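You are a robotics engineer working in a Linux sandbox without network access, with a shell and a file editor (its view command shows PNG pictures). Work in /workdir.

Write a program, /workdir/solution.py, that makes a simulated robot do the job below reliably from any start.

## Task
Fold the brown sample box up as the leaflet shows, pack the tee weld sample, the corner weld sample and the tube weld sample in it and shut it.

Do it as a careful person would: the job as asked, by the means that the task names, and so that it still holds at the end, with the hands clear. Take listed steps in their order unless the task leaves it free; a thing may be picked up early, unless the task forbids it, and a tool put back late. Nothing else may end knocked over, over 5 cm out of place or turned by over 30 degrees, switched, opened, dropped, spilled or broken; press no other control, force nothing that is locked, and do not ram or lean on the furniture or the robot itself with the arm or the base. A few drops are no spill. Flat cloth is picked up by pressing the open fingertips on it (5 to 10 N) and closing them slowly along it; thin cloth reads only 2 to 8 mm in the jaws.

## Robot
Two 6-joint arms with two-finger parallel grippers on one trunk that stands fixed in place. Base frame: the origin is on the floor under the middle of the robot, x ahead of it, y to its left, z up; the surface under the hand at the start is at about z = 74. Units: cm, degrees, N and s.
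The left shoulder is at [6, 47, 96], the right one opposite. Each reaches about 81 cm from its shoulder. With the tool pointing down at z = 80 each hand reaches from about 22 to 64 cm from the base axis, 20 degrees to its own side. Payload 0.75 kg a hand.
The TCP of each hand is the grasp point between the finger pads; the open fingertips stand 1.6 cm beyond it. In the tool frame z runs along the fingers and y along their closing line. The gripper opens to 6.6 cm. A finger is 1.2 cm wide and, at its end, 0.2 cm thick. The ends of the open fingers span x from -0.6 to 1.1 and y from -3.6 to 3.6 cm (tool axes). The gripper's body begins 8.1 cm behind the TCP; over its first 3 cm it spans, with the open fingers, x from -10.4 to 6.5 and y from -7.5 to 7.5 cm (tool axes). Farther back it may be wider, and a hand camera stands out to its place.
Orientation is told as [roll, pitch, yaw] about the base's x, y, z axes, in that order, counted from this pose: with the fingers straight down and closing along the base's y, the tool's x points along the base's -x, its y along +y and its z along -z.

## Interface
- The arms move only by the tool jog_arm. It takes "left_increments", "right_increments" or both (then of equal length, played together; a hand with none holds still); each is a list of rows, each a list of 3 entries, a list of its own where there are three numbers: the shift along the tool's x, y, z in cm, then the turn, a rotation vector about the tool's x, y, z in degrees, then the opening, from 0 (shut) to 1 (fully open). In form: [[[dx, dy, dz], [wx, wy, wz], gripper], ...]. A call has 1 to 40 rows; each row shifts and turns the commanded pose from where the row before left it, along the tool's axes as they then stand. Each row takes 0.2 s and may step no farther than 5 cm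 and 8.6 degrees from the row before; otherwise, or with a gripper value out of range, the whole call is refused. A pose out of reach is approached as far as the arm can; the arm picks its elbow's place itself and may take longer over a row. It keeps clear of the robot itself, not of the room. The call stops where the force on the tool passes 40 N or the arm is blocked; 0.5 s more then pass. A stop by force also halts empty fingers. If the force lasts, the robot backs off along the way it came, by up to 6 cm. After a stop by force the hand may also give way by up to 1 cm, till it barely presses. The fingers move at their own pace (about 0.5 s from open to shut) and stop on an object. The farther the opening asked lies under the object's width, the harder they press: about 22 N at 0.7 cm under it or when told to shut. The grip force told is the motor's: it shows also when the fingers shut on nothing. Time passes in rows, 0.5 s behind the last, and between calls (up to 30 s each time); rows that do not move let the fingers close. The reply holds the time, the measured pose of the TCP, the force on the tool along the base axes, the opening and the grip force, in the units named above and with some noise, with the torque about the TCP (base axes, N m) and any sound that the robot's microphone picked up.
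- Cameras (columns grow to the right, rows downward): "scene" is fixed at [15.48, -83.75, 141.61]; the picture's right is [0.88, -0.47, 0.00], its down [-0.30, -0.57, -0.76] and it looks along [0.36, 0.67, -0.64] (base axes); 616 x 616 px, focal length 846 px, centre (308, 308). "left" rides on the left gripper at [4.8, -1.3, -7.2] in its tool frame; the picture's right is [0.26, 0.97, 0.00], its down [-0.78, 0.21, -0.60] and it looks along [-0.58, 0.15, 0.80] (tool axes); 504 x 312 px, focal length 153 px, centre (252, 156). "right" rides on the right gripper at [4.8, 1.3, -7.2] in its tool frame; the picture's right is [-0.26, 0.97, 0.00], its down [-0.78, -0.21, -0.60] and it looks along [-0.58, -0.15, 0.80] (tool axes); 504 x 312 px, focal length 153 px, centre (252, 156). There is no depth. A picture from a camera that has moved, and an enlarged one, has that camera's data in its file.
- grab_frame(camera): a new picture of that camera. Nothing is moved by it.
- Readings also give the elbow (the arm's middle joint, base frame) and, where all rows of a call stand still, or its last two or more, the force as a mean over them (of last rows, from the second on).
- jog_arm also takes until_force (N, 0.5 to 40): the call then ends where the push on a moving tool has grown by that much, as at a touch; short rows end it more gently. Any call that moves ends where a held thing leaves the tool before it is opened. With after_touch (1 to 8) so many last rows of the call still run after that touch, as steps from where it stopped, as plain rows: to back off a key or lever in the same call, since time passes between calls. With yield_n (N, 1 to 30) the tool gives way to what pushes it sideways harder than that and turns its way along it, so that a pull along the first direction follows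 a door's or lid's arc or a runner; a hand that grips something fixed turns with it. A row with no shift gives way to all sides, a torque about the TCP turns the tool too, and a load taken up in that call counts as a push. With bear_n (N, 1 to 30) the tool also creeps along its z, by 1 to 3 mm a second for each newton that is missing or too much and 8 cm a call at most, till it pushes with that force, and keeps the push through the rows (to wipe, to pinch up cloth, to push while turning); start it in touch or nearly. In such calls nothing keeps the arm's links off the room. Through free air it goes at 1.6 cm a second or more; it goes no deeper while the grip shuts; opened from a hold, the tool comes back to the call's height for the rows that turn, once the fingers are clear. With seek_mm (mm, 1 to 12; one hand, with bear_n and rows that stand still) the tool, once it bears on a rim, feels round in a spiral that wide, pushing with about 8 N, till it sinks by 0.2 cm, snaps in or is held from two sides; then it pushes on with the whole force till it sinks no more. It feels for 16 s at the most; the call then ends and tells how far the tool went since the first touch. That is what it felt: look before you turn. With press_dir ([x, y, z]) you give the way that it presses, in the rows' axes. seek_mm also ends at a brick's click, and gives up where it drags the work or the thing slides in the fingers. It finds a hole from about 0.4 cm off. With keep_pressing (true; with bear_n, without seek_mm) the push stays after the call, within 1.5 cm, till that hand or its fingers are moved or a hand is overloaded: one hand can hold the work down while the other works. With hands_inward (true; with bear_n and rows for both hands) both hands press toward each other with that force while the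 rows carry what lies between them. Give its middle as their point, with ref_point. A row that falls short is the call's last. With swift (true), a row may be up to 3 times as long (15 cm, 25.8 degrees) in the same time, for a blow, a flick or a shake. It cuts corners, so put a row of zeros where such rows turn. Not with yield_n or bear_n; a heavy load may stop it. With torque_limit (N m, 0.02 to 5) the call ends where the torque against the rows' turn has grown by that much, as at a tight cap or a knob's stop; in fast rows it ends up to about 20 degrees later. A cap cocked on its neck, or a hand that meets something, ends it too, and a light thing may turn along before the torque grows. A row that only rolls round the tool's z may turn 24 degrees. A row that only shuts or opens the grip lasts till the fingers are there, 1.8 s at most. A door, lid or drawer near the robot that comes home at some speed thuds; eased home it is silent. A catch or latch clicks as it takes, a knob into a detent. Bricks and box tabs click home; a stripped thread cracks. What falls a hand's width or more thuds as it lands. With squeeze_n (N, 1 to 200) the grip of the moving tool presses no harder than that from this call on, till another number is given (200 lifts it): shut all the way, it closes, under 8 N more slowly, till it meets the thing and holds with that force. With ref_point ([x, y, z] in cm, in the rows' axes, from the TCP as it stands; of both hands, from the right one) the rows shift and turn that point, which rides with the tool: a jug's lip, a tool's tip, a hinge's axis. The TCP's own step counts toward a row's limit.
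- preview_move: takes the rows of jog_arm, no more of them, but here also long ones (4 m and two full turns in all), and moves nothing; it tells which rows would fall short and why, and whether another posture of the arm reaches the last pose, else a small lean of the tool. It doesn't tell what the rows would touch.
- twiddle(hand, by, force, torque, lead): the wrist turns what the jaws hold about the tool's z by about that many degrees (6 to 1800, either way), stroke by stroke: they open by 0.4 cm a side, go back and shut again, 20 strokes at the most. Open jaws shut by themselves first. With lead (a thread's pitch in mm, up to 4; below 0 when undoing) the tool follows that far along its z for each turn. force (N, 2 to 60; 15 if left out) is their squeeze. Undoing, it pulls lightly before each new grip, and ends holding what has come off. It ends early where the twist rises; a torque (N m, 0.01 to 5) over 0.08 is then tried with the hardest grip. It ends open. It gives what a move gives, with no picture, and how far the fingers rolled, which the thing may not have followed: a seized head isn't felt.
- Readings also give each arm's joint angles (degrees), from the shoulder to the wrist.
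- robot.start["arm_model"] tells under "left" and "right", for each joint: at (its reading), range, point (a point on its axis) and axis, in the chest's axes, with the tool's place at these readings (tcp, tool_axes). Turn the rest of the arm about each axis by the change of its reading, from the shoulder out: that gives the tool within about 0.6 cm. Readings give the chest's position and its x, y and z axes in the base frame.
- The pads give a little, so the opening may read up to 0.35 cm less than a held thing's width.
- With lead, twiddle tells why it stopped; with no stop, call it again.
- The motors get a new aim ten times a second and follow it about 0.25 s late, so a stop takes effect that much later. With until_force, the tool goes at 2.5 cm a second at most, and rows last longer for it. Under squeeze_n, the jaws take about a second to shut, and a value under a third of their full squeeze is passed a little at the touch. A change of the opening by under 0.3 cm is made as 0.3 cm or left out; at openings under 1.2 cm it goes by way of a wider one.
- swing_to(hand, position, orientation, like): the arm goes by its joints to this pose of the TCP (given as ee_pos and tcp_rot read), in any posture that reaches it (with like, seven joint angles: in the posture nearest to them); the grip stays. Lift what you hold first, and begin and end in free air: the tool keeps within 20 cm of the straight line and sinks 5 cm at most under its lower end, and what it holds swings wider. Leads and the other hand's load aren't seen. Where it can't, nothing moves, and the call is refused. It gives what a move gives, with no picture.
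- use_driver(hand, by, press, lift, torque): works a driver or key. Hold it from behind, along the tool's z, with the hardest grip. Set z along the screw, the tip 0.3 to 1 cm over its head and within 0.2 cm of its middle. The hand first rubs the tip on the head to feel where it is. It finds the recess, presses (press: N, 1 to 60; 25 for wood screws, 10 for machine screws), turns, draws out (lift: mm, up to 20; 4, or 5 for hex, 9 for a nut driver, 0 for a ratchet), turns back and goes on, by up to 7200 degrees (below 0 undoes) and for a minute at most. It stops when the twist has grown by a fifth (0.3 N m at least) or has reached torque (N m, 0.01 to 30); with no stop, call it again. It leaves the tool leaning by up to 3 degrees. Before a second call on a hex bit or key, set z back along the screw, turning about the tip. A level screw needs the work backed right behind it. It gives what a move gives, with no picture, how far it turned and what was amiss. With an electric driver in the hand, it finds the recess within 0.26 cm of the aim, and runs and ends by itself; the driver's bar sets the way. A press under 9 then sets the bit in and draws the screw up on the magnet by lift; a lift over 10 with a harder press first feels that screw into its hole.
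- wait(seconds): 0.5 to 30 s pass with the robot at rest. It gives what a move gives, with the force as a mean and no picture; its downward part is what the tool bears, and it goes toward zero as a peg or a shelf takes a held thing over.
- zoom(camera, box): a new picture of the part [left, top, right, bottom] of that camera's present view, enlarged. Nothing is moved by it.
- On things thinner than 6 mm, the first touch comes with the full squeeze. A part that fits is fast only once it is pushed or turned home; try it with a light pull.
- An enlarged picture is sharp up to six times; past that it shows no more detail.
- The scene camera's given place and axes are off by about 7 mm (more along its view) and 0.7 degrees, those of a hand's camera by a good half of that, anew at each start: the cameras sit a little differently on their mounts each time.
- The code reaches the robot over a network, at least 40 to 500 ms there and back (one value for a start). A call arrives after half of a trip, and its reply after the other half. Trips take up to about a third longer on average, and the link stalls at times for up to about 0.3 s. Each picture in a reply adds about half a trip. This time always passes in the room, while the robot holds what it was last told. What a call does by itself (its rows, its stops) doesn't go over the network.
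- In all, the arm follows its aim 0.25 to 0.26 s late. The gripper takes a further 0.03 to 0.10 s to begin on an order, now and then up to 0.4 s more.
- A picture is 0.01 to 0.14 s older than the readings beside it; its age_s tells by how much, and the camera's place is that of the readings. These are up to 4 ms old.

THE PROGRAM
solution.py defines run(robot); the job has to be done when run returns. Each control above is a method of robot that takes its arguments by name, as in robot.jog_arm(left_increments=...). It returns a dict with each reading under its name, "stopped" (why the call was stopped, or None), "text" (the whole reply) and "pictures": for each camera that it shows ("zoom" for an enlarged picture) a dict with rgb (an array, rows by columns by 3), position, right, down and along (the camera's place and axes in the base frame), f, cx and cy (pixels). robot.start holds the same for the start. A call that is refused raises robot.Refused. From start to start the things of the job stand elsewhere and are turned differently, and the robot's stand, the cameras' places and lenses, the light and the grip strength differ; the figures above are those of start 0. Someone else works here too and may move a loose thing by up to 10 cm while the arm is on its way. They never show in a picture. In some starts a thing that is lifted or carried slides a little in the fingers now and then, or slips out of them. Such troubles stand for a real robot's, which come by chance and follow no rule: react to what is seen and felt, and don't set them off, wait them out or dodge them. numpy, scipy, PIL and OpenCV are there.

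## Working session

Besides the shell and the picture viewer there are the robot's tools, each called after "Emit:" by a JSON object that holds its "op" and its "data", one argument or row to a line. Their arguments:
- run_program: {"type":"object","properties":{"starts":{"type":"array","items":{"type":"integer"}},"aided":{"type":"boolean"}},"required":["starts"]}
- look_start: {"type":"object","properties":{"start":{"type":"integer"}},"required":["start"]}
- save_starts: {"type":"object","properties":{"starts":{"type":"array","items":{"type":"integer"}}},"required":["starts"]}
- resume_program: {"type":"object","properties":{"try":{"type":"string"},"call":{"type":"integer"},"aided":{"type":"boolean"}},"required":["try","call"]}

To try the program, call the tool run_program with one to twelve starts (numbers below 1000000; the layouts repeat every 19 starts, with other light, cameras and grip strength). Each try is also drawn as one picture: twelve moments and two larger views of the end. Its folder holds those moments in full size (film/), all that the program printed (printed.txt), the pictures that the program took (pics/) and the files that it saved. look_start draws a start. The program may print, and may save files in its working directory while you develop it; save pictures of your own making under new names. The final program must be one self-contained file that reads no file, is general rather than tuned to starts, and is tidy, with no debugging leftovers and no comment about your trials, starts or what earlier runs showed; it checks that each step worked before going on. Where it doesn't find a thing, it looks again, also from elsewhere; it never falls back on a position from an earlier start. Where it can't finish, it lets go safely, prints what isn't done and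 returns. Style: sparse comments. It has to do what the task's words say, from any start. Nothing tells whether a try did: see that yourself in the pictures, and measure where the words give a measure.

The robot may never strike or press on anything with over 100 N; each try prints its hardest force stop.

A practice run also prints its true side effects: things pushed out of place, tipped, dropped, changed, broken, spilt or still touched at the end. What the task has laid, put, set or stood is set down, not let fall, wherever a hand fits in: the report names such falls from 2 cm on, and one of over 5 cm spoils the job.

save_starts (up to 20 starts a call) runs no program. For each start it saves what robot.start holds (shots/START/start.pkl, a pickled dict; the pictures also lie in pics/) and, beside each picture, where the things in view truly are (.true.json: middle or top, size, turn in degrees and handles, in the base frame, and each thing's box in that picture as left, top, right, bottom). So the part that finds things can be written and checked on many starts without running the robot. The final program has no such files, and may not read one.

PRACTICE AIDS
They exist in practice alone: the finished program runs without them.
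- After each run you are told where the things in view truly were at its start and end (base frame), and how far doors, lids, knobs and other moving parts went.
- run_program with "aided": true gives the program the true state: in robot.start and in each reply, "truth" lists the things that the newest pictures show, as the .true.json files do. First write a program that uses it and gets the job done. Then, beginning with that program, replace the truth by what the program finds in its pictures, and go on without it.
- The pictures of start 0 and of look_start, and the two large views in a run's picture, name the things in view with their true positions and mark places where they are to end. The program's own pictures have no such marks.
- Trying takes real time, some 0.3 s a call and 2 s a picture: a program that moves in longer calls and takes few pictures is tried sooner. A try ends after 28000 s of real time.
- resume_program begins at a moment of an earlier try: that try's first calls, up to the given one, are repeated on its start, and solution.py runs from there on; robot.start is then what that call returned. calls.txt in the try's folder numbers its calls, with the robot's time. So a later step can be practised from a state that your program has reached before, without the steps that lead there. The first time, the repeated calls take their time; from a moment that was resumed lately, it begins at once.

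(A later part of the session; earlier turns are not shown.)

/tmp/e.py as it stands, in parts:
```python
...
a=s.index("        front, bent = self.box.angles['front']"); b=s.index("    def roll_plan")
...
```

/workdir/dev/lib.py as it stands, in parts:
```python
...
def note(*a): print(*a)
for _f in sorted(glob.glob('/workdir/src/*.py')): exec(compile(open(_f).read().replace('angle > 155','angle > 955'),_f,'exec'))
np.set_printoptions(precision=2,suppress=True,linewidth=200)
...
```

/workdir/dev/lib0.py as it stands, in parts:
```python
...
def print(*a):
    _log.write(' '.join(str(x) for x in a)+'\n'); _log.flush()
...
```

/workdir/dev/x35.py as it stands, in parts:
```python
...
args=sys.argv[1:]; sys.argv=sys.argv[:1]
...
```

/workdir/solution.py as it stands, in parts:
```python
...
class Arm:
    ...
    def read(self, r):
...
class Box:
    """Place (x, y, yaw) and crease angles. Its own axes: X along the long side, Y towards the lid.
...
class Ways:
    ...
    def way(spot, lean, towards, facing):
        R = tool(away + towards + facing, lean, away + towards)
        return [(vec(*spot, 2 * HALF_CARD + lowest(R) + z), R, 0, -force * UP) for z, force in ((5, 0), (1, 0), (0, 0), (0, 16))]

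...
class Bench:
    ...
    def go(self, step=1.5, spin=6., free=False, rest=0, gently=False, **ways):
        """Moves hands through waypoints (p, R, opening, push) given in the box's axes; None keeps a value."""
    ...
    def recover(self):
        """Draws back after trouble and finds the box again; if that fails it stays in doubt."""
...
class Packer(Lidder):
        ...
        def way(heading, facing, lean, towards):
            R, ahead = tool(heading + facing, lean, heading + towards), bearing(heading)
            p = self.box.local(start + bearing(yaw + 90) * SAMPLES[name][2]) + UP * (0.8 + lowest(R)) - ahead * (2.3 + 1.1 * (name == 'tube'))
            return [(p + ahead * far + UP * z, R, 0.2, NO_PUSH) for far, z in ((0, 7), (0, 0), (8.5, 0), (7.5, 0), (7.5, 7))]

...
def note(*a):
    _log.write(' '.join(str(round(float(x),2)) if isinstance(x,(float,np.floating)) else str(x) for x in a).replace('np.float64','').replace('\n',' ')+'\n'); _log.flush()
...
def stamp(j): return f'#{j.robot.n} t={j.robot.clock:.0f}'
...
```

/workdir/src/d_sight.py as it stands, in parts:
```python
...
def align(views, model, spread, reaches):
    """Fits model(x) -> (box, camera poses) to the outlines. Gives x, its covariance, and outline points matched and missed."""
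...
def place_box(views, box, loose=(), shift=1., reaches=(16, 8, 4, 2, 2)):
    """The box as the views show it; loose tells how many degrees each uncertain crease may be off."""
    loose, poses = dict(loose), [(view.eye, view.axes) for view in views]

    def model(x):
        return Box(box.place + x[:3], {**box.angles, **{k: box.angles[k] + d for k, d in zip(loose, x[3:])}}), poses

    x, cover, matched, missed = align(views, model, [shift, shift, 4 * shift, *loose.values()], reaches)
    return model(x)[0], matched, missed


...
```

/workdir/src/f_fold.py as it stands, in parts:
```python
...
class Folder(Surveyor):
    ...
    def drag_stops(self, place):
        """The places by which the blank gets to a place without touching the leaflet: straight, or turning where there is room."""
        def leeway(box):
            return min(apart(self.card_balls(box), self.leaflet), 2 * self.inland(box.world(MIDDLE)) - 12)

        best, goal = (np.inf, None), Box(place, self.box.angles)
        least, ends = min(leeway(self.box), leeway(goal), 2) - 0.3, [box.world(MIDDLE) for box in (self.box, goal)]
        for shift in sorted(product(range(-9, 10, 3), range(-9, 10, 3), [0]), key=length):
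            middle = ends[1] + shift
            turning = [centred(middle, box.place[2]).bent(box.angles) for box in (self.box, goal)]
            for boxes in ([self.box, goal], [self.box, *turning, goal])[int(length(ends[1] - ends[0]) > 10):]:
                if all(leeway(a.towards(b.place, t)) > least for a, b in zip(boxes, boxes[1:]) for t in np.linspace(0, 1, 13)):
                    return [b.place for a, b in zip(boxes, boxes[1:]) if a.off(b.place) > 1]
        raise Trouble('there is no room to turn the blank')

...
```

```bash
cd /workdir && cat src/g_lid.py src/h_pack.py
```

```text
# ---------------------------------------------------------------- the lid

STRADDLE = 6.
LEAVES = [('wing', -1), ('wing', 1), 'flap']
BACK_CREASE = vec(0, WALL_Y, HALF_CARD)
SHUT_KINDS = ((0, 180), (0, 15, -15, 30, -30))
LID_STANCES = [{'back': back, 'lid': lid} for back, lid in product(range(40, 91, 10), range(0, 91, 10))]


def outside(name, radius, **angles):
    """The point of a panel's outer face that lies this far from the middle of its crease, and the way into the panel there."""
    R, t = Box((0, 0, 0), angles).frames()[name]
    return R @ (PANELS[name].pivot + PANELS[name].away * radius - UP * HALF_CARD) + t - UP * TABLE, R[:, 2]


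def leaf_crease(name):
    """The middle of the crease of a wing or the flap, and the bearing away from the lid there."""
    return ((0, FLAP_Y), 90) if name == 'flap' else ((name[1] * WING_X, 15.7), 90 - 90 * name[1])


def stop_way(facing, lean, towards):
    """The shut fingertips stand before the front wall."""
    return [(vec(0, y, z), tool(facing, lean, towards), 0, NO_PUSH) for y, z in ((-9.5, 4), (-6.1, 2.2))]


STOPS = Ways(stop_way, lambda facing, lean, towards: abs(towards + 90) / 100 + abs(lean - 35) / 40, range(0, 360, 45), (35, 45, 55), range(-130, -49, 20))


class Lidder(Folder):
    def carry_way(self, place, x, flip, lean):
        p, R = vec(x, -5.3, 1.6), tool(90 * flip - 90, lean, 0)
        boxes = [self.box.towards(place, t) for t in np.linspace(0, 1, 6)]
        way = [(self.box.local(box.world(p)), self.box.axes.T @ box.axes @ R, 0, NO_PUSH) for box in boxes]
        return [(p + UP * 7, R, 0.5, NO_PUSH)] + way

    def carry_plan(self, place):
        return Ways(partial(self.carry_way, place), lambda x, flip, lean: abs(x) / 10 + abs(lean) / 40, (0, -4, 4, -7, 7), FLIPS, (0, 15, -15, 30, -30))

    def carry(self, place):
        """Slides the box by its front wall to a place, or as far towards it as one grip allows."""
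        if self.box.angles['base'] > 10:
            self.lower()
        stops = [self.box.towards(place, share).place for share in (1, 0.5, 0.25)]
        place = next((stop for stop in stops if self.share(self.carry_plan(stop))), None)
        if place is None:
            raise Trouble('no hand can move the box')
        hand, *kind = self.set_up(self.carry_plan(place))
        way = self.carry_way(place, *kind)
        self.go(**{hand: [(*way[1][:2], 0.5), way[1]]}, rest=3, step=1)
        self.go(**{hand: way[1:]}, step=1, spin=4, rest=2)
        self.box = Box(place, self.box.angles)
        self.go(**{hand: [(None, None, 0.5), (), (), way[0]]})
        self.relook()

    def bend_way(self, name, skew, flip, first, peak):
        """The jaws take a wing or the flap from its edge and turn it about its crease."""
        L, t = Box((0, 0, 0), self.box.angles).frames()['lid']
        crease = L @ vec(*leaf_crease(name)[0], HALF_CARD) + t - UP * TABLE
        out, inner, along = L @ PANELS[name].away, L[:, 2], L[:, int(name != 'flap')]

        def point(a, back, low, grip):
            radial, normal = out * cos(a) + inner * sin(a), inner * cos(a) - out * sin(a)
            R = axes(-radial * cos(skew) - along * sin(skew), normal * flip)
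            return crease + 1.2 * radial - low * inner - back * R[:, 2], R, grip, NO_PUSH

        rest = 0.6 * (peak - 15)
        return ([point(first, 5, 1, 1), point(first, 0, 1, 1), point(first, 0, 1, 0.2), point(first, 0, 0.5, 0)]
                + [point(a, 0, 0.5, 0) for a in (*np.linspace(first, peak, 5)[1:], (peak + rest) / 2, rest)]
                + [point(rest, 0, 0.5, 0.6), point(rest, 5, 0.5, 0.6)])

    def bend_plan(self, name):
        skews, peaks = ((0, 20, -20, 40, -40), (85, 70)) if name == 'flap' else ((20, 30, 42, 55), (105, 85, 70))
        return (Ways(partial(self.bend_way, name), lambda skew, flip, first, peak: (peaks[0] - peak) / 60 + (first - 35) / 30 + abs(skew) / 100,
                     skews, FLIPS, (35, 45, 55), peaks), tip_holds([(0, 0.5), (4, 0.5), (-4, 0.5)], -90))

    def bend(self, name):
        if self.box.angles['base'] > 10:
            self.lower()
        hand, *kind = self.set_up(*self.bend_plan(name))
        way, self.doubts = self.bend_way(name, *kind), [any_angle(name, -24, 80)]
        self.go(**{hand: way[:2]}, free=True)
        self.go(**{hand: way[2:4]}, rest=2)
        self.go(**{hand: way[4:8]})
        peek(self, 'peak')
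        self.go(**{hand: way[8:]})
        self.relook({name: 0.6 * (kind[3] - 20)})

    def crease_way(self, name, plane):
        """The inner fingertip holds the lid on the table while the outer one leans over and folds the leaf in."""
        if name == 'flap':
            inside, steps = 3.1, ((4, SPAN), (10, 5.3), (19, 4.3), (28, 3.5), (33, 2.7), (33, 2.1))
        else:
            inside, steps = 3.8, ((4, SPAN), (9, 5.9), (17, 5), (24, 4.2), (27, 3.3), (26, 2.6), (22, 2), (15, 1.6), (7, 1.5))
        way = [plane.finger(-inside, 0.1 + plane.floor + 0.2 * sin(lean), -lean, gap, (-min(i, 2), -17), outer=False)
               for i, (lean, gap) in enumerate(steps)]
        raised = np.linspace(self.box.angles['back'] + 25, 5, 5)
        return ([(BACK_CREASE + rx(a) @ (way[0][0] - BACK_CREASE), *way[0][1:3], NO_PUSH) for a in raised] + way
                + [plane.finger(-inside, 0.2 + plane.floor + z, -lean, gap, (0, -force), outer=False)
                   for lean, gap, force, z in ((22, 3.5, 3, 0), (15, 6, 0, 0), (15, 6, 0, 8))])

    def crease_plan(self, name):
        origin, outward = leaf_crease(name)
        return plane_ways(partial(self.crease_way, name), [origin], outward, TILTS + (30, -30), slice(1, -3, 2)), None

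    def crease(self, name):
        """Wings are folded flat, so that they stand square; the flap less far, so that it will spring against the front wall."""
        hand, plane = self.set_up(self.crease_plan(name)[0])
        way, self.doubts = self.crease_way(name, plane), [STANCES, any_angle(name, 0, 120)]
        depth = 5 + (self.whim > 0.5) if name == 'flap' else 8 + (self.whim > 0)
        self.go(**{hand: way[1:5]}, step=1)
        self.go(**{hand: [way[5][:3], way[5]]}, step=0.5)
        self.box = self.box.bent({'back': 0, 'base': self.box.angles['base'] + self.box.angles['back']})
        peek(self, 'down', plane.outer(self.box, self.rig[hand]))
        self.go(**{hand: way[6:5 + depth]}, step=0.35, spin=3, rest=15)
        peek(self, 'peak', plane.outer(self.box, self.rig[hand]))
        self.go(**{hand: way[-3:]})
        self.relook({name: 64 if name == 'flap' else 96})

    def lower_way(self, x, facing, lean, towards):
        R = tool(facing, lean, towards)
        way = [BACK_CREASE + rx(-a) @ (vec(x, 1.5, 0.4 + lowest(R)) - BACK_CREASE) for a in np.linspace(self.box.angles['base'] + 15, 0, 4)]
        return [(p, R, 0, NO_PUSH) for p in (way[0] + vec(0, 2, 6), *way, way[-1] + UP * 8)]

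    def lower(self):
        """Tips the tray back onto its base."""
        hand, *kind = self.set_up(Ways(self.lower_way, lambda x, facing, lean, towards: lean / 30 + abs(x) / 20 + abs(sin(facing)) * 0.3,
                                       (0, -4, 4), range(0, 360, 45), (10, 20), (45, 90, 135), check=slice(0, None, 2)))
        self.doubts = [STANCES]
        self.go(**{hand: self.lower_way(*kind)[1:]}, step=1)
        self.relook({'base': 0, 'back': self.box.angles['base']})
        if self.box.angles['base'] > 10:
            raise Trouble('the tray stays reared up')
        self.box = self.box.bent({'base': 0})

    def on_lid(self, lid, lean, facing, tilt, push):
        R = tool(facing, lean, 90) @ ry(tilt)
        p = outside('lid', 4.9, back=90, lid=lid)[0] + UP * 0.5 * abs(sin(tilt))
        return p + vec(0, cos(lean), -sin(lean)) * STRADDLE / 2, R, STRADDLE / SPAN, vec(*push)

    def shut_way(self, facing, tilt):
        """One finger draws the lid's top corner over with its slanted side, bearing down on it; the other ends up behind the back wall."""
        def corner(back, lid, lean, beyond, clear=0.):
            p = outside('lid', FLAP_Y - TOP_Y + HALF_CARD, back=back, lid=lid)[0]
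            return (p - vec(0, sin(lean), cos(lean)) * beyond + vec(0, cos(lean), -sin(lean)) * (0.3 + 0.28 * beyond + clear + STRADDLE / 2),
                    tool(facing, lean, 90) @ ry(tilt), STRADDLE / SPAN, NO_PUSH)

        back, lid = self.box.angles['back'], self.box.angles['lid']
        return [corner(back, lid, 20, -4, 2), corner(back, lid, 20, 1.5, 2), corner(60, lid + 3, 16, 1.5), corner(80, lid + 6, 4, 1.7),
                corner(91, 12, -8, 2.5), corner(91, 24, -15, 4), corner(91, 35, -17, 5.2),
                *[self.on_lid(lid, lean, facing, tilt, (0, 0, -2.5)) for lid, lean in ((45, -8), (53, 8), (58, 20), (61, 32))]]

    def tuck_way(self, lid, facing, lean, towards, aside):
        """The side of the shut fingers pushes the flap in by its edge, goes down with it and slides aside, so that the edge slips off."""
        R, way, rest = tool(facing, lean, towards), [], self.box.angles['flap']
        for flap, force in ((rest, 0), ((2 * rest + 115) / 3, 2), ((rest + 230) / 3, 3.5), (115, 4.5)):
            p = outside('flap', FLAP_END - FLAP_Y, back=89, lid=lid, flap=flap)[0] + R[:, 2] + vec(0, -0.45, 0)
            way.append((vec(*p[:2], max(p[2], 4.7)), R, 0, vec(0, force, 0)))
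        way += [(vec(x * aside, y, z), R, 0, vec(along * aside, 4.5 * (y > -4), 0))
                for x, y, z, along in ((0, -3.9, 4.7, 0), (1.5, -3.9, 4.9, 4), (2.5, -5.4, 5.6, 0), (2.5, -9, 7, 0))]
        return [(way[0][0] + vec(0, -y, z), R, 0, NO_PUSH) for y, z in ((4, 1), (1.2, 0))] + way

    def shut_plan(self):
        return (Ways(partial(self.tuck_way, 62), lambda facing, lean, towards, aside: abs(towards + 90) / 100 + 0.3 * abs(sin(facing)) + lean / 40,
                     range(0, 360, 45), (20, 30, 40), range(-130, -49, 20), SIDES, check=[0, 2, 4, 6, 7, 9]),
                Ways(self.shut_way, lambda facing, tilt: abs(tilt) / 40, *SHUT_KINDS), True)

    def stop_plan(self, kinds=SHUT_KINDS):
        return Ways(self.shut_way, lambda facing, tilt: 0, *kinds), STOPS, True

    def shut(self):
        """One hand draws the lid over and presses it down; the other first keeps the box from sliding, then tucks the flap in."""
        other, tuck_kind, kind = self.agree(*self.shut_plan())
        hand = OTHER[other]
        stop = stop_way(*self.agree(*self.stop_plan(zip(kind)), [hand])[2])
        self.hover(**{hand: self.shut_way(*kind)[0], other: stop[0]})
        if self.relook() > 2:
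            raise Trouble('the box has moved')
        way, self.doubts = self.shut_way(*kind), [LID_STANCES]
        self.go(**{other: stop[1]}, step=0.8)
        self.go(**{hand: way[1:] + [(None, None, None, (0, -2, -2.5))]}, step=0.7, spin=4)
        peek(self, 'drawn')
        self.go(**{other: stop[0]})
        self.box = self.box.bent({'back': 91, 'lid': 62})
        self.hover(**{other: self.tuck_way(62, *tuck_kind)[0]})
        rest = self.box.angles['flap']
        moved = self.relook()
        self.box, self.doubts = self.box.bent({'flap': rest}), [LID_STANCES, any_angle('flap', 20, 110)]
        snap(self, (0, 0, 5), 13, 'ready')
        if moved > 3 or not 132 < self.box.angles['back'] + self.box.angles['lid'] < 166:
            raise Trouble('the lid does not stand ready for the flap to go in')
        tuck = self.tuck_way(self.box.angles['back'] + self.box.angles['lid'] - 89, *tuck_kind)
        self.go(**{other: tuck[1:6]}, step=0.5, rest=1)
        snap(self, (0, 0, 5), 13, 'pushed', self.tip(other) - tuck[5][0])
        self.go(**{hand: [self.on_lid(80, 32, *kind, (0, -3, -force)) for force in (8, 13, 18)], other: tuck[6]}, step=0.3, rest=3)
        snap(self, (0, 0, 5), 13, 'in', self.tip(other) - tuck[6][0], self.tip(hand) - self.on_lid(80, 32, *kind, NO_PUSH)[0])
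        self.go(**{other: tuck[7]}, step=0.3, rest=2)
        snap(self, (0, 0, 5), 13, 'slid', self.tip(other) - tuck[7][0], self.tip(hand) - self.on_lid(80, 32, *kind, NO_PUSH)[0])
        self.go(**{other: tuck[8:]}, step=0.7)
        self.go(**{hand: self.on_lid(91, 32, *kind, (0, 0, -5))}, step=0.3, rest=3)
        snap(self, (0, 0, 5), 13, 'down')
        self.go(**{hand: [(None, None, None, NO_PUSH), (way[-1][0] + vec(0, 1, 12),)]})
        self.rig.wait(5)
        self.relook({'back': 88, 'lid': 94, 'flap': 84})


# ---------------------------------------------------------------- the samples

SLOTS = {'tee': (-5, 0.3), 'corner': (0, 0.3), 'tube': (5, 0.3)}
JAWS = {'tee': (0.1, 2.4), 'corner': (0.1, 2.4), 'tube': (1.8, 4.6)}
GRIP_TILTS = [(a, 0) for a in (0, 15, -15, 28, -28, 40, -40)] + list(product((0, 20, -20), (9, -9, 18, -18)))
DETOURS = [[]] + [[(x * s, y) for x, y in stops[first:]] for s in SIDES for first in (0, 1)
                  for stops in ([(13.8, 24), (13.8, 7), (9, 0.5)], [(19, 18), (19, 0)])]


class Packer(Lidder):
    def carry_line(self, name, goal, via):
        """The places (x, y, yaw), in the box's axes, by which a sample gets to a goal."""
        start = vec(*self.box.local((*self.samples[name][:2], TABLE))[:2], wrap(self.samples[name][2] - self.box.place[2]))
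        stops, t = np.array([start[:2], *via, goal[:2]]), np.linspace(0, 1, 12)
        along = np.r_[0, np.cumsum(length(np.diff(stops, axis=0)) + 0.01)]
        return np.stack([*(np.interp(t * along[-1], along, c) for c in stops.T), start[2] + (goal[2] - start[2]) * t], 1)

    def transfer_way(self, name, course, turned, tilt):
        """The jaws take a sample by its upright part and carry it low, round the lid and over the wall."""
        R, way = tool(turned) @ ry(tilt[0]), []
        low, line = 0.85 + lowest(R), self.carry_line(name, *course)
        skews = tilt[1] * np.linspace(1, -2, len(line)).clip(0)
        for (x, y, _), A, skew, S in zip(line, rz(line[:, 2]), skews, rx(skews)):
            high = (5 if self.locked and abs(x) < 20 and abs(y) < 17 else 2.8) + abs(skew) / 20
            way.append((vec(x, y, low + high) + A[:, 1] * SAMPLES[name][2], A @ R @ S, 0, NO_PUSH))
        first, last = ((vec(*p[:2], low + abs(R[2, 1]) * JAWS[name][1] / 4), R, JAWS[name][1] / SPAN, NO_PUSH) for p, R, _, _ in (way[0], way[-1]))
        return [(first[0] + UP * 7, *first[1:]), first, *way, last]

    def plan_transfer(self, name, goals, vias):
        def clear(course):
            load = np.array([(*self.box.world((x, y, 5.8)), 4) for x, y, _ in self.carry_line(name, *course)])
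            return self.inland(load).min() > min(2, *self.inland(load[[0, -1]])) - 0.5 - 2.5 * self.whim and apart(load[1:], np.r_[lid, self.leaflet]) > 0

        best, walls, lid = (-np.inf, None), self.card_balls(above=1), self.card_balls(above=4.6)
        courses = list(filter(clear, product(goals, vias)))
        if not courses:
            return None
        ways = Ways(partial(self.transfer_way, name), lambda course, turned, tilt: abs(tilt[0]) / 14 + abs(tilt[1]) / 8 + len(course[1]) / 6,
                    courses, range(0, 360, 45 if name == 'tube' else 180), GRIP_TILTS)
        ways.cost += length(np.diff(ways.p, axis=1)).sum(1) / 40 + length(np.diff(ways.R[..., 0], axis=1)).sum(1) / 5
        for hand in HANDS:
            other = self.rig[OTHER[hand]]
            idle = other.balls(other.solve(*self.aside(other.name)[:2]), 1)
            kinds, bodies, margins = self.postures(hand, ways)
            scores = np.minimum(margins, 3) - ways.cost[kinds] - self.whim * self.rng.random(len(kinds))
            for i in np.argsort(-scores):
                if scores[i] > best[0]:
                    balls = np.linspace(bodies[i, :-1, 0], bodies[i, 1:, 0], 3, endpoint=False)
                    gap = min(apart(balls, lid).min() - 0.5, apart(balls[..., 6:, :], walls).min(), apart(balls, idle).min() - 1)
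                    if gap > 0:
                        best = max(best, (scores[i] + min(gap - 2, 0), (hand, ways.kinds[kinds[i]])), key=lambda b: b[0])
        return best[1]

    def peer(self, hand, spot, askew):
        """A hand's goal above a spot, its jaws turned as near as may be to a bearing."""
        ways = Ways(lambda facing, lean, towards: [(self.box.local(vec(*spot[:2], TABLE + 10)), self.box.axes.T @ tool(facing, lean, towards), 1, NO_PUSH)],
                    lambda facing, lean, towards: lean / 25 + abs(sin(facing - askew)) * 2, range(0, 360, 20), (0, 20, 40), range(0, 360, 45))
        kinds, bodies, margins = self.postures(hand, ways)
        if len(kinds):
            arm = self.rig[hand]
            turned = np.abs(arm.solve(self.box.world(ways.p[kinds, 0]), self.box.axes @ ways.R[kinds, 0]) - arm.q).max(1)
            margins = np.minimum(margins, apart(bodies[:, 0, 0], self.card_balls(above=1)))
            return ways.way(*ways.kinds[kinds[(np.minimum(margins, 3) - ways.cost[kinds] - turned / 200).argmax()]])[0]

    def search(self, name):
        """Looks for a sample round its last known place, then all over the table."""
        last = self.samples.pop(name, None)
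        spots = [] if last is None else [last]
        for spot in spots + [(32, 25), (32, -25), (48, 18), (48, -18), (35, 0), (55, 0), (30, 42), (30, -42), (50, -38)]:
            hand, views = HANDS[int(spot[1] < 0)], []
            for askew in (0, 90):
                goal = self.peer(hand, spot, askew)
                if goal:
                    self.hover(**{hand: (goal[0] + UP * 5, *goal[1:]), OTHER[hand]: self.local_aside(OTHER[hand])})
                    views.append(self.view(hand))
            if name in self.spot_samples(views + [self.view('scene')], name):
                return
        raise Trouble('the %s sample is not to be found' % name)

    def elbow_room(self, name, spots, card):
        """How far spots lie from whatever a sample should not touch, and how far from the nearer shoulder."""
        things = [(card, 6.3), (self.leaflet, 9)] + [(place[None], 8) for other, place in self.samples.items() if other != name]
        slack = np.min([gap_to(points, spots) - gap for points, gap in things] + [self.inland(spots) - 4.5, spots[:, 0] - 24], 0)
        return slack, gap_to(np.array([arm.shoulder for arm in self.rig.arms.values()]), spots)

    def nudge_plan(self, name):
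        def way(heading, facing, lean, towards):
            R, ahead = tool(heading + facing, lean, heading + towards), bearing(heading)
            p = self.box.local(start + bearing(yaw + 90) * SAMPLES[name][2]) + UP * (0.8 + lowest(R)) - ahead * (2.3 + 1.1 * (name == 'tube'))
            return [(p + ahead * far + UP * z, R, 0.2, NO_PUSH) for far, z in ((0, 7), (0, 0), (8.5, 0), (7.5, 0), (7.5, 7))]

        start, yaw = vec(*self.samples[name][:2], TABLE), self.samples[name][2]
        headings = yaw + (np.arange(0, 360, 20) if name == 'tube' else vec(65, 90, 115, -65, -90, -115))
        slack, reach = self.elbow_room(name, start + 7 * rz(headings)[..., 0], self.box.spots())
        headings = headings[np.argsort(np.abs(reach - 42) - 3 * np.minimum(slack, 0))[:3]] - self.box.place[2]
        return Ways(way, lambda heading, facing, lean, towards: lean / 20 + abs(sin(facing)) + (heading != headings[0]),
                    headings, range(0, 360, 45), (10, 25, 40, 55), range(0, 360, 30), check=slice(3))

    def nudge(self, name):
        """Pushes a sample that no hand can grip where it lies some way along the table."""
        ways = self.nudge_plan(name)
        choice = self.share(ways)
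        if not choice:
            raise Trouble('no hand can reach the %s sample' % name)
        note('nudge', choice)
        hand, way = choice[1], ways.way(*choice[2])
        self.let_go()
        self.hover(**{hand: way[0], OTHER[hand]: self.local_aside(OTHER[hand])})
        self.go(**{hand: way[1:]}, step=0.8)
        self.samples[name][:2] += 7 * bearing(choice[2][0] + self.box.place[2])[:2]
        self.search(name)

    def transfer(self, name, choice):
        if not choice:
            return self.nudge(name)
        (hand, kind), expected = choice, self.samples[name]
        note('transfer', name, choice)
        arm, way = self.rig[hand], self.transfer_way(name, *kind)
        self.let_go()
        self.hover(**{hand: self.peer(hand, expected, expected[2] + 90) or way[0], OTHER[hand]: self.local_aside(OTHER[hand])})
        views = [self.view(hand)]
        self.hover(**{hand: (*way[0][:2], 0.8)})
        if name not in self.spot_samples(views + [self.view(hand)], name, 16):
            return self.search(name)
        place, period = self.samples[name], {'tee': 180, 'corner': 360, 'tube': 90}[name]
        place[2] -= period * np.round((place[2] - expected[2]) / period)
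        if Box(place).off(expected) > 4:
            return
        way, (x, y, yaw) = self.transfer_way(name, *kind), kind[0][0]
        self.go(**{hand: [(way[1][0] + UP * 3, *way[1][1:]), way[1]]}, free=True)
        self.go(**{hand: (None, None, 0)}, rest=3)
        self.rig.carrying = hand
        self.handled.discard(name)
        try:
            for leg, step in ((way[2], 1), (way[3:-1], 1.6), ((way[-1][0] + UP * 1.2,), 1), ((way[-1][0] + UP * 0.1 + UP * 0.2 * bool(self.locked),), 0.5)):
                note('  gap', arm.gap)
                if arm.gap < JAWS[name][0]:
                    raise Trouble('the %s sample is not in the jaws' % name)
                self.go(**{hand: leg}, step=step, free=step > 0.5)
        except Trouble:
            if arm.gap > JAWS[name][0]:
                k = 2 + np.argmin([length(point[0][:2] - self.tip(hand)[:2]) for point in way[2:-1]])
                self.go(**{hand: way[k:1:-1] + [(way[1][0] + UP * 0.1,)]}, step=1)
            self.samples[name] = vec(*arm.pose()[0][:2], place[2])
            raise
        self.rig.carrying = None
        self.handled.add(name)
        self.samples[name] = vec(*self.box.world((x, y, 0))[:2], self.box.place[2] + yaw)
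        self.go(**{hand: [(None, None, way[-1][2] * 0.85), (), (), (way[-1][0] + UP * 9,)]})
        self.go(**{hand: (None, None, 0.8)})
        if name not in self.spot_samples([self.view(hand)], name, 16):
            self.search(name)

    def packed(self, name):
        if name not in self.samples or name not in self.handled:
            return False
        x, y, yaw = self.samples[name]
        corners = self.box.local(vec(x, y, TABLE) + sample_parts(name)[0] @ rz(-yaw))
        return (np.abs(corners[:, :2] - (0, 0.2)) < (8.2, 4.2)).all()

    def plan_rest(self, name, swept, liking):
        """The way to the best liked of the free spots that lie clear of the card."""
        spots, yaw = GRID[::5, ::5].reshape(-1, 3), wrap(self.samples[name][2] - self.box.place[2])
        slack, reach = self.elbow_room(name, spots, swept)
        slack = np.min([slack, reach - 22, 65 - reach], 0)
        costs = gap_to(liking[None], spots) - 5 * np.minimum(slack, 2) + 2 * np.maximum(reach - 56, 0)
        spots = spots[slack > 0][np.argsort(costs[slack > 0])]
        for i in range(0, min(len(spots), 64), 8):
            choice = self.plan_transfer(name, [(*self.box.local(spot)[:2], yaw + twist) for spot in spots[i:i + 8] for twist in (0, 60, -60)], [[]])
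            if choice:
                return choice

    def pack(self, name):
        """Takes a sample to its place in the box or, if no hand can do that, to a spot nearer to it."""
        if name not in self.samples:
            return self.search(name)
        self.relook()
        goals = [(*SLOTS[name], yaw) for yaw in range(-270, 271, 90 if name == 'tube' else 180)]
        nearer = self.box.origin + bearing(self.rng.uniform(0, 360)) * 20 * (self.whim > 1.5)
        self.transfer(name, self.plan_transfer(name, goals, DETOURS) or self.plan_rest(name, self.box.spots(), nearer))

    def in_the_way(self, name, swept):
        return name not in self.samples or gap_to(swept, self.samples[name]) < 5.5 - self.whim

    def park(self, name, swept):
        """Sets a sample down clear of where the card will be."""
        if name not in self.samples:
            return self.search(name)
        self.transfer(name, self.plan_rest(name, swept, self.samples[name]))
```

```bash
cd /workdir && cat src/i_all.py
```

```text
# ---------------------------------------------------------------- the whole job

FEET = {stage: [(s * x, y, 0) for x, y in points for s in SIDES] for stage, points in {
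    'ears': [(15, -2), (15, 2), (7, -4)], 'front': [(9, -8.5)], 'roll': [(9, -7.5)],
    'back': [(6, -3.5), (6, 20)], 'leaves': [(6, -3.5), (6, 20)], 'lid': [(6, -5.5)]}.items()}


class Job(Packer):
    def choose_place(self, stage, angles, liked, plans):
        """Notes the place nearest to the liked one where the table bears the box and the hands can do a stage's steps."""
        now, best = self.box, (-np.inf, None)
        self.box = Box(now.place, angles)
        plans = [plan() for plan in plans]
        changes = np.array(list(product(np.arange(-12, 12.1, 1.5), np.arange(-18, 18.1, 1.5), range(-24, 25, 6))))
        for cost, place in sorted(zip(length(changes / (7, 7, 20)), liked + changes), key=lambda c: c[0]):
            if 2 - cost <= best[0]:
                break
            self.box = Box(place, angles)
            if self.inland(self.box.world(FEET[stage])).min() > 0 and apart(self.card_balls(), self.leaflet) > 1:
                margin = 2
                for i, plan in enumerate(plans):
                    margin = min(margin, (self.share(*plan) or [-np.inf])[0])
                    if margin - cost <= best[0]:
                        plans.insert(0, plans.pop(i))
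                        break
                else:
                    best = (margin - cost, place)
        self.box = now
        note('place', stage, best)
        if best[1] is None:
            raise Trouble('there is no room to fold the box')
        self.places[stage] = best[1]

    def plan_places(self, side=1):
        """Where each stage is done: with the lid pointing ahead and to the left or, failing that, to the right."""
        def liked(x, y, yaw):
            return vec(x, y * side, 90 + side * (yaw - 90))

        tray = {**WALLS, **TRAY}
        try:
            self.choose_place('ears', {**WALLS, **dict.fromkeys(EARS, -30)}, liked(37.5, -5, -42),
                              [partial(self.side_plan, s) for s in SIDES] + [partial(self.ear_plan, name) for name in EARS])
            self.choose_place('front', WALLS, liked(42, 0, -52), [partial(self.tilt_plan, 'front')])
            self.choose_place('roll', {**WALLS, 'front': 44}, liked(39.5, -2.5, -44), [self.roll_plan, self.right_plan])
            self.choose_place('back', tray, liked(38, 0, -36), [partial(self.tilt_plan, 'back')])
            self.choose_place('leaves', {**tray, 'back': 42}, liked(34, -6, -36),
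                              [partial(plan, name) for plan in (self.bend_plan, self.crease_plan) for name in LEAVES])
            self.choose_place('lid', {**tray, 'back': 40, 'flap': 60, **dict.fromkeys(LEAVES[:2], 95)}, liked(35, -1, -33), [self.shut_plan, self.stop_plan])
        except Trouble:
            if side < 0:
                raise
            self.plan_places(-1)

    def placed(self, stage, within):
        return self.box.off(self.places[stage]) < (within if self.inland(self.box.world(FEET[stage])).min() > -1 else 1.3)

    def bring(self, stage, within):
        """Drags or carries the box to the place for a stage, unless it is near enough."""
        for strokes in range(14):
            if self.placed(stage, within):
                return
            (self.carry if self.locked else self.drag)(self.places[stage])
            within = max(1.3, 0.3 * strokes)
        raise Trouble('the box does not come to its place')

    def insist(self, what, step, done, stage=None, tries=4):
        """Repeats a step until it has worked: after trouble from a fresh look, and at another place if this one is cramped."""
        cramped = None
        for attempt in range(tries):
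            if not self.doubts and done():
                break
            self.whim = 0.4 * attempt
            try:
                if self.doubts:
                    self.relook()
                if stage and cramped:
                    self.choose_place(stage, self.box.angles, self.box.place, [lambda: cramped.plan])
                if stage and not done():
                    self.bring(stage, 0 if cramped else 3)
                cramped = None
                if not done():
                    note('STEP', what, attempt)
                    step()
            except Trouble as trouble:
                note('TROUBLE', what, trouble)
                snap(self)
                cramped = trouble if isinstance(trouble, Cramped) else None
                self.recover()
        failed, self.whim = self.doubts or not done(), 0
        if failed:
            raise Trouble('could not ' + what)

    def settle(self, stage):
        self.insist('bring the box within reach', partial(self.bring, stage, 1.3), partial(self.placed, stage, 1.3))

    def clear_the_way(self):
        stops = [self.box.place, *self.drag_stops(self.places['ears']), *self.places.values()]
        swept = np.concatenate([Box(a).towards(b, t).bent(TRAY if i >= len(stops) - 4 else {}).spots()[::2]
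                                for i, (a, b) in enumerate(zip(stops, stops[1:])) for t in np.linspace(0, 1, 9)])
        for name in SAMPLES:
            self.insist('put the %s sample aside' % name, partial(self.park, name, swept), lambda: not self.in_the_way(name, swept), tries=8)

    def reached(self, name, angle):
        return lambda: self.box.angles[name] > angle

    def prepare(self):
        self.find_things()
        views = self.take_stock(4)
        self.table = table_sides(views)
        self.spot_samples(views)
        self.plan_places()
        save(self, 'survey')
        self.clear_the_way()
        save(self, 'cleared')
        self.settle('ears')
        self.take_stock(4)

    def fold_sides(self):
        for s in SIDES:
            self.insist('fold a side up', partial(self.fold_side, s), lambda: ('side', s) in self.creased and self.box.angles['side', s] > 74,
                        'ears', tries=9)
        save(self, 'sides')
        for name in EARS:
            self.insist('fold an ear in', partial(self.fold_ear, name), self.reached(name, 62), 'ears')

    def fold_front(self):
        self.insist('raise the front wall', partial(self.raise_wall, 'front'), self.reached('front', 30), 'front', tries=5)
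        save(self, 'raised')
        self.insist('lock the front wall', self.lock_front, lambda: self.locked, 'roll', tries=7)

    def lock_front(self):
        self.right_sides()
        self.roll_front()

    def fold_back(self):
        self.insist('raise the back wall', partial(self.raise_wall, 'back'), lambda: self.box.angles['back'] + self.box.angles['base'] > 33, 'back')

    def fold_leaf(self, name):
        (self.bend if self.box.angles[name] < 24 else self.crease)(name)

    def fold_leaves(self):
        for least in ((24, 24, 24), (90, 90, 50)):
            for name, angle in zip(LEAVES, least):
                self.insist('fold the wings and the flap', partial(self.fold_leaf, name), self.reached(name, angle), 'leaves', tries=5)
            save(self, 'leaves%d' % angle)

    def pack_all(self):
        self.insist('set the tray down', self.lower, lambda: self.box.angles['base'] < 10)
        self.settle('lid')
        save(self, 'carried')
        for name in [*SAMPLES] * 2:
            self.insist('pack the %s sample' % name, partial(self.pack, name), partial(self.packed, name), tries=9)

    def shut_lid(self):
        self.insist('shut the lid', self.shut, lambda: self.box.angles['back'] + self.box.angles['lid'] > 166, 'lid')
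        self.withdraw()


STAGES = {'finding the things': Job.prepare, 'folding the sides and ears': Job.fold_sides, 'locking the front wall': Job.fold_front,
          'raising the back wall': Job.fold_back, 'folding the wings and the flap': Job.fold_leaves,
          'packing the samples': Job.pack_all, 'shutting the lid': Job.shut_lid}


def run(robot):
    job, left = Job(robot), list(STAGES)
    try:
        while left:
            STAGES[left[0]](job)
            left.pop(0)
    except Trouble as trouble:
        print('Gave up: %s. Not done: %s.' % (trouble, ', '.join(left)))
        try:
            job.withdraw()
        except Trouble:
            print('The hands could not draw back fully.')
```

```bash
cd /workdir && cp -r src src_v9 && cat > dev/final.py <<'EOF'
import glob, re, sys, ast
text = ''.join(open(f).read() for f in sorted(glob.glob('/workdir/src/*.py')))
out = []
for line in text.split('\n'):
    s = line.strip()
    if re.match(r'(note|snap|peek|save|looked|spotted)\(', s) or ': note(' in s:
        continue
    if s.endswith('# debug'):
        continue
    out.append(line)
text = '\n'.join(out)
def sub(a, b, n=1):
    global text
    assert text.count(a) == n, (text.count(a), a)
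    text = text.replace(a, b)
exec(open('/workdir/dev/final_subs.py').read())
text = re.sub(r'\n{4,}', '\n\n\n', text).rstrip('\n') + '\n'
ast.parse(text)
open(sys.argv[1] if len(sys.argv) > 1 else '/workdir/solution.py', 'w').write(text)
# unused names
tree = ast.parse(text)
for fn in ast.walk(tree):
    if isinstance(fn, ast.FunctionDef):
        stored = {n.id for n in ast.walk(fn) if isinstance(n, ast.Name) and isinstance(n.ctx, ast.Store)} | {h.name for h in ast.walk(fn) if isinstance(h, ast.ExceptHandler) and h.name} | {a.arg for a in fn.args.args}
        loaded = {n.id for n in ast.walk(fn) if isinstance(n, ast.Name) and isinstance(n.ctx, ast.Load)}
        un = stored - loaded - {'_', 'self'}
        if un: print('unused in', fn.name, un)
loaded = {n.id for n in ast.walk(tree) if isinstance(n, ast.Name) and isinstance(n.ctx, ast.Load)} | {n.attr for n in ast.walk(tree) if isinstance(n, ast.Attribute) and isinstance(n.ctx, ast.Load)}
names = {n.name for n in ast.walk(tree) if isinstance(n, (ast.FunctionDef, ast.ClassDef))} | {n.id for s in tree.body if isinstance(s, ast.Assign) for n in ast.walk(s) if isinstance(n, ast.Name) and isinstance(n.ctx, ast.Store)} | {n.attr for n in ast.walk(tree) if isinstance(n, ast.Attribute) and isinstance(n.ctx, ast.Store)} | {(a.asname or a.name) for s in tree.body if isinstance(s, (ast.Import, ast.ImportFrom)) for a in s.names}
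print('never read:', names - loaded)
print(len(text.split('\n')), 'lines; longest', max(map(len, text.split('\n'))))
EOF
cat > dev/final_subs.py <<'EOF'
sub('''            except Trouble as trouble:
                continue
''', '''            except Trouble:
                continue
''')
sub('''            except Trouble as trouble:
                self.recover()
                self.doubts = []''', '''            except Trouble:
                self.recover()
                self.doubts = []''')
EOF
python3 dev/final.py /tmp/final.py; grep -n "note\|snap\|peek\|debug\|looked\|spotted\|save(" /tmp/final.py; sed -n '/def roll_front/,/def drag_way/p;/def shut(self)/,/^# ---/p;/def fold_leaves/,/def pack_all/p' /tmp/final.py
```

```text
unused in place_box {'cover'}
unused in drag_stops {'best'}
never read: {'run', 'brown', '__getitem__', 'paper'}
2057 lines; longest 160
    def roll_front(self):
        """Rolls the front wall over the ears, pinches it and presses the tabs into their slots."""
        hand, plane = self.set_up(*self.roll_plan())
        way, arm, stood = self.roll_way(plane)[:-1], self.rig[hand], self.box.angles['front'] > 78
        self.doubts, self.rig.heard, high = [FRONT_STANCES], self.rig.heard * int(stood), np.inf
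        self.go(**{hand: way[1]}, free=True)
        self.go(**{hand: way[2:5]}, step=0.5, spin=4)
        self.go(**{hand: way[5:8]}, step=0.5, spin=4)
        self.go(**{hand: way[8:-3]}, step=0.4, spin=4)
        self.go(**{hand: way[-3:-1]}, step=0.4, spin=4)
        for _ in range(3):
            before, high = high, self.tip(hand)[2] - way[-2][0][2]
            if high < 0.25 or before - 0.15 < high < 0.8:
                break
            if high > 2:
                raise Trouble('the inner wall does not go down')
            self.go(**{hand: (self.box.local(arm.goal[0]) - UP * min(high, 0.6),)}, step=0.3)
        self.go(**{hand: [way[-1], (None, None, 0)]}, step=0.15, rest=1)
        for force in (20, 28, 30, 30):
            if self.rig.heard.count('click') < 2 and 0.55 < arm.gap < 3:
                self.go(**{hand: (None, None, None, (0, 0, -force))}, rest=5)
        p, pinched, clicked = self.tip(hand), 0.55 < arm.gap < 1.2, 'click' in self.rig.heard
        self.go(**{hand: [(p, None, None, NO_PUSH), (None, None, 0.6 if clicked else 1), (), (p + UP * 7,)]})
        if not clicked:
            self.rig.wait(8)
            self.relook()
        if 'click' in self.rig.heard or stood and pinched and self.box.angles['front'] > 78:  # only its tabs can keep the wall upright
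            self.box, self.locked, self.doubts = self.box.bent(TRAY), [*TRAY, *EARS], []
            self.relook()

    def drag_way(self, place, hand, spot, facing):
    def shut(self):
        """One hand draws the lid over and presses it down; the other first keeps the box from sliding, then tucks the flap in."""
        other, tuck_kind, kind = self.agree(*self.shut_plan())
        hand = OTHER[other]
        stop = stop_way(*self.agree(*self.stop_plan(zip(kind)), [hand])[2])
        self.hover(**{hand: self.shut_way(*kind)[0], other: stop[0]})
        if self.relook() > 2:
            raise Trouble('the box has moved')
        way, self.doubts = self.shut_way(*kind), [LID_STANCES]
        self.go(**{other: stop[1]}, step=0.8)
        self.go(**{hand: way[1:] + [(None, None, None, (0, -2, -2.5))]}, step=0.7, spin=4)
        self.go(**{other: stop[0]})
        self.box = self.box.bent({'back': 91, 'lid': 62})
        self.hover(**{other: self.tuck_way(62, *tuck_kind)[0]})
        rest = self.box.angles['flap']
        moved = self.relook()
        self.box, self.doubts = self.box.bent({'flap': rest}), [LID_STANCES, any_angle('flap', 20, 110)]
        if moved > 3 or not 132 < self.box.angles['back'] + self.box.angles['lid'] < 166:
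            raise Trouble('the lid does not stand ready for the flap to go in')
        tuck = self.tuck_way(self.box.angles['back'] + self.box.angles['lid'] - 89, *tuck_kind)
        self.go(**{other: tuck[1:6]}, step=0.5, rest=1)
        self.go(**{hand: [self.on_lid(80, 32, *kind, (0, -3, -force)) for force in (8, 13, 18)], other: tuck[6]}, step=0.3, rest=3)
        self.go(**{other: tuck[7]}, step=0.3, rest=2)
        self.go(**{other: tuck[8:]}, step=0.7)
        self.go(**{hand: self.on_lid(91, 32, *kind, (0, 0, -5))}, step=0.3, rest=3)
        self.go(**{hand: [(None, None, None, NO_PUSH), (way[-1][0] + vec(0, 1, 12),)]})
        self.rig.wait(5)
        self.relook({'back': 88, 'lid': 94, 'flap': 84})


# ---------------------------------------------------------------- the samples
    def fold_leaves(self):
        for least in ((24, 24, 24), (90, 90, 50)):
            for name, angle in zip(LEAVES, least):
                self.insist('fold the wings and the flap', partial(self.fold_leaf, name), self.reached(name, angle), 'leaves', tries=5)

    def pack_all(self):
```

```bash
cd /workdir && cat > /tmp/p4.py <<'EOF'
exec(open('/workdir/dev/p.py').read())
sub('d_sight.py', "x, cover, matched, missed = align(views, model, [shift", "x, _, matched, missed = align(views, model, [shift")
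sub('f_fold.py', "best, goal = (np.inf, None), Box(place, self.box.angles)", "goal = Box(place, self.box.angles)")
EOF
python3 /tmp/p4.py
cat >> dev/final_subs.py <<'EOF'
sub('''        self.go(**{hand: way[2:5]}, step=0.5, spin=4)
        self.go(**{hand: way[5:8]}, step=0.5, spin=4)
        self.go(**{hand: way[8:-3]}, step=0.4, spin=4)
        self.go(**{hand: way[-3:-1]}, step=0.4, spin=4)
''', '''        for stretch, step in ((way[2:5], 0.5), (way[5:8], 0.5), (way[8:-3], 0.4), (way[-3:-1], 0.4)):
            self.go(**{hand: stretch}, step=step, spin=4)
''')
sub('''        self.go(**{hand: way[4:8]})
        self.go(**{hand: way[8:]})
''', '''        for stretch in (way[4:8], way[8:]):
            self.go(**{hand: stretch})
''')
EOF
python3 dev/final.py /tmp/final.py
cat > dev/quiet.py <<'EOF'

def snap(j,p=(0,0,2),half=18,tag='',*vals): note('  snap',stamp(j),tag,*vals)
def peek(j,tag,*vals): note('  peek',stamp(j),tag,*vals)
EOF
dev/mk.sh "" "" dev/quiet.py; tail -8 solution.py
```

```text
never read: {'__getitem__', 'paper', 'run', 'brown'}
2055 lines; longest 160
        note('GAVE UP',e); snap(j)
    except Exception:
        note('CRASH',traceback.format_exc()[-900:])

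def snap(j,p=(0,0,2),half=18,tag='',*vals): note('  snap',stamp(j),tag,*vals)
def peek(j,tag,*vals): note('  peek',stamp(j),tag,*vals)
UNTIL=''
STATE=None
```

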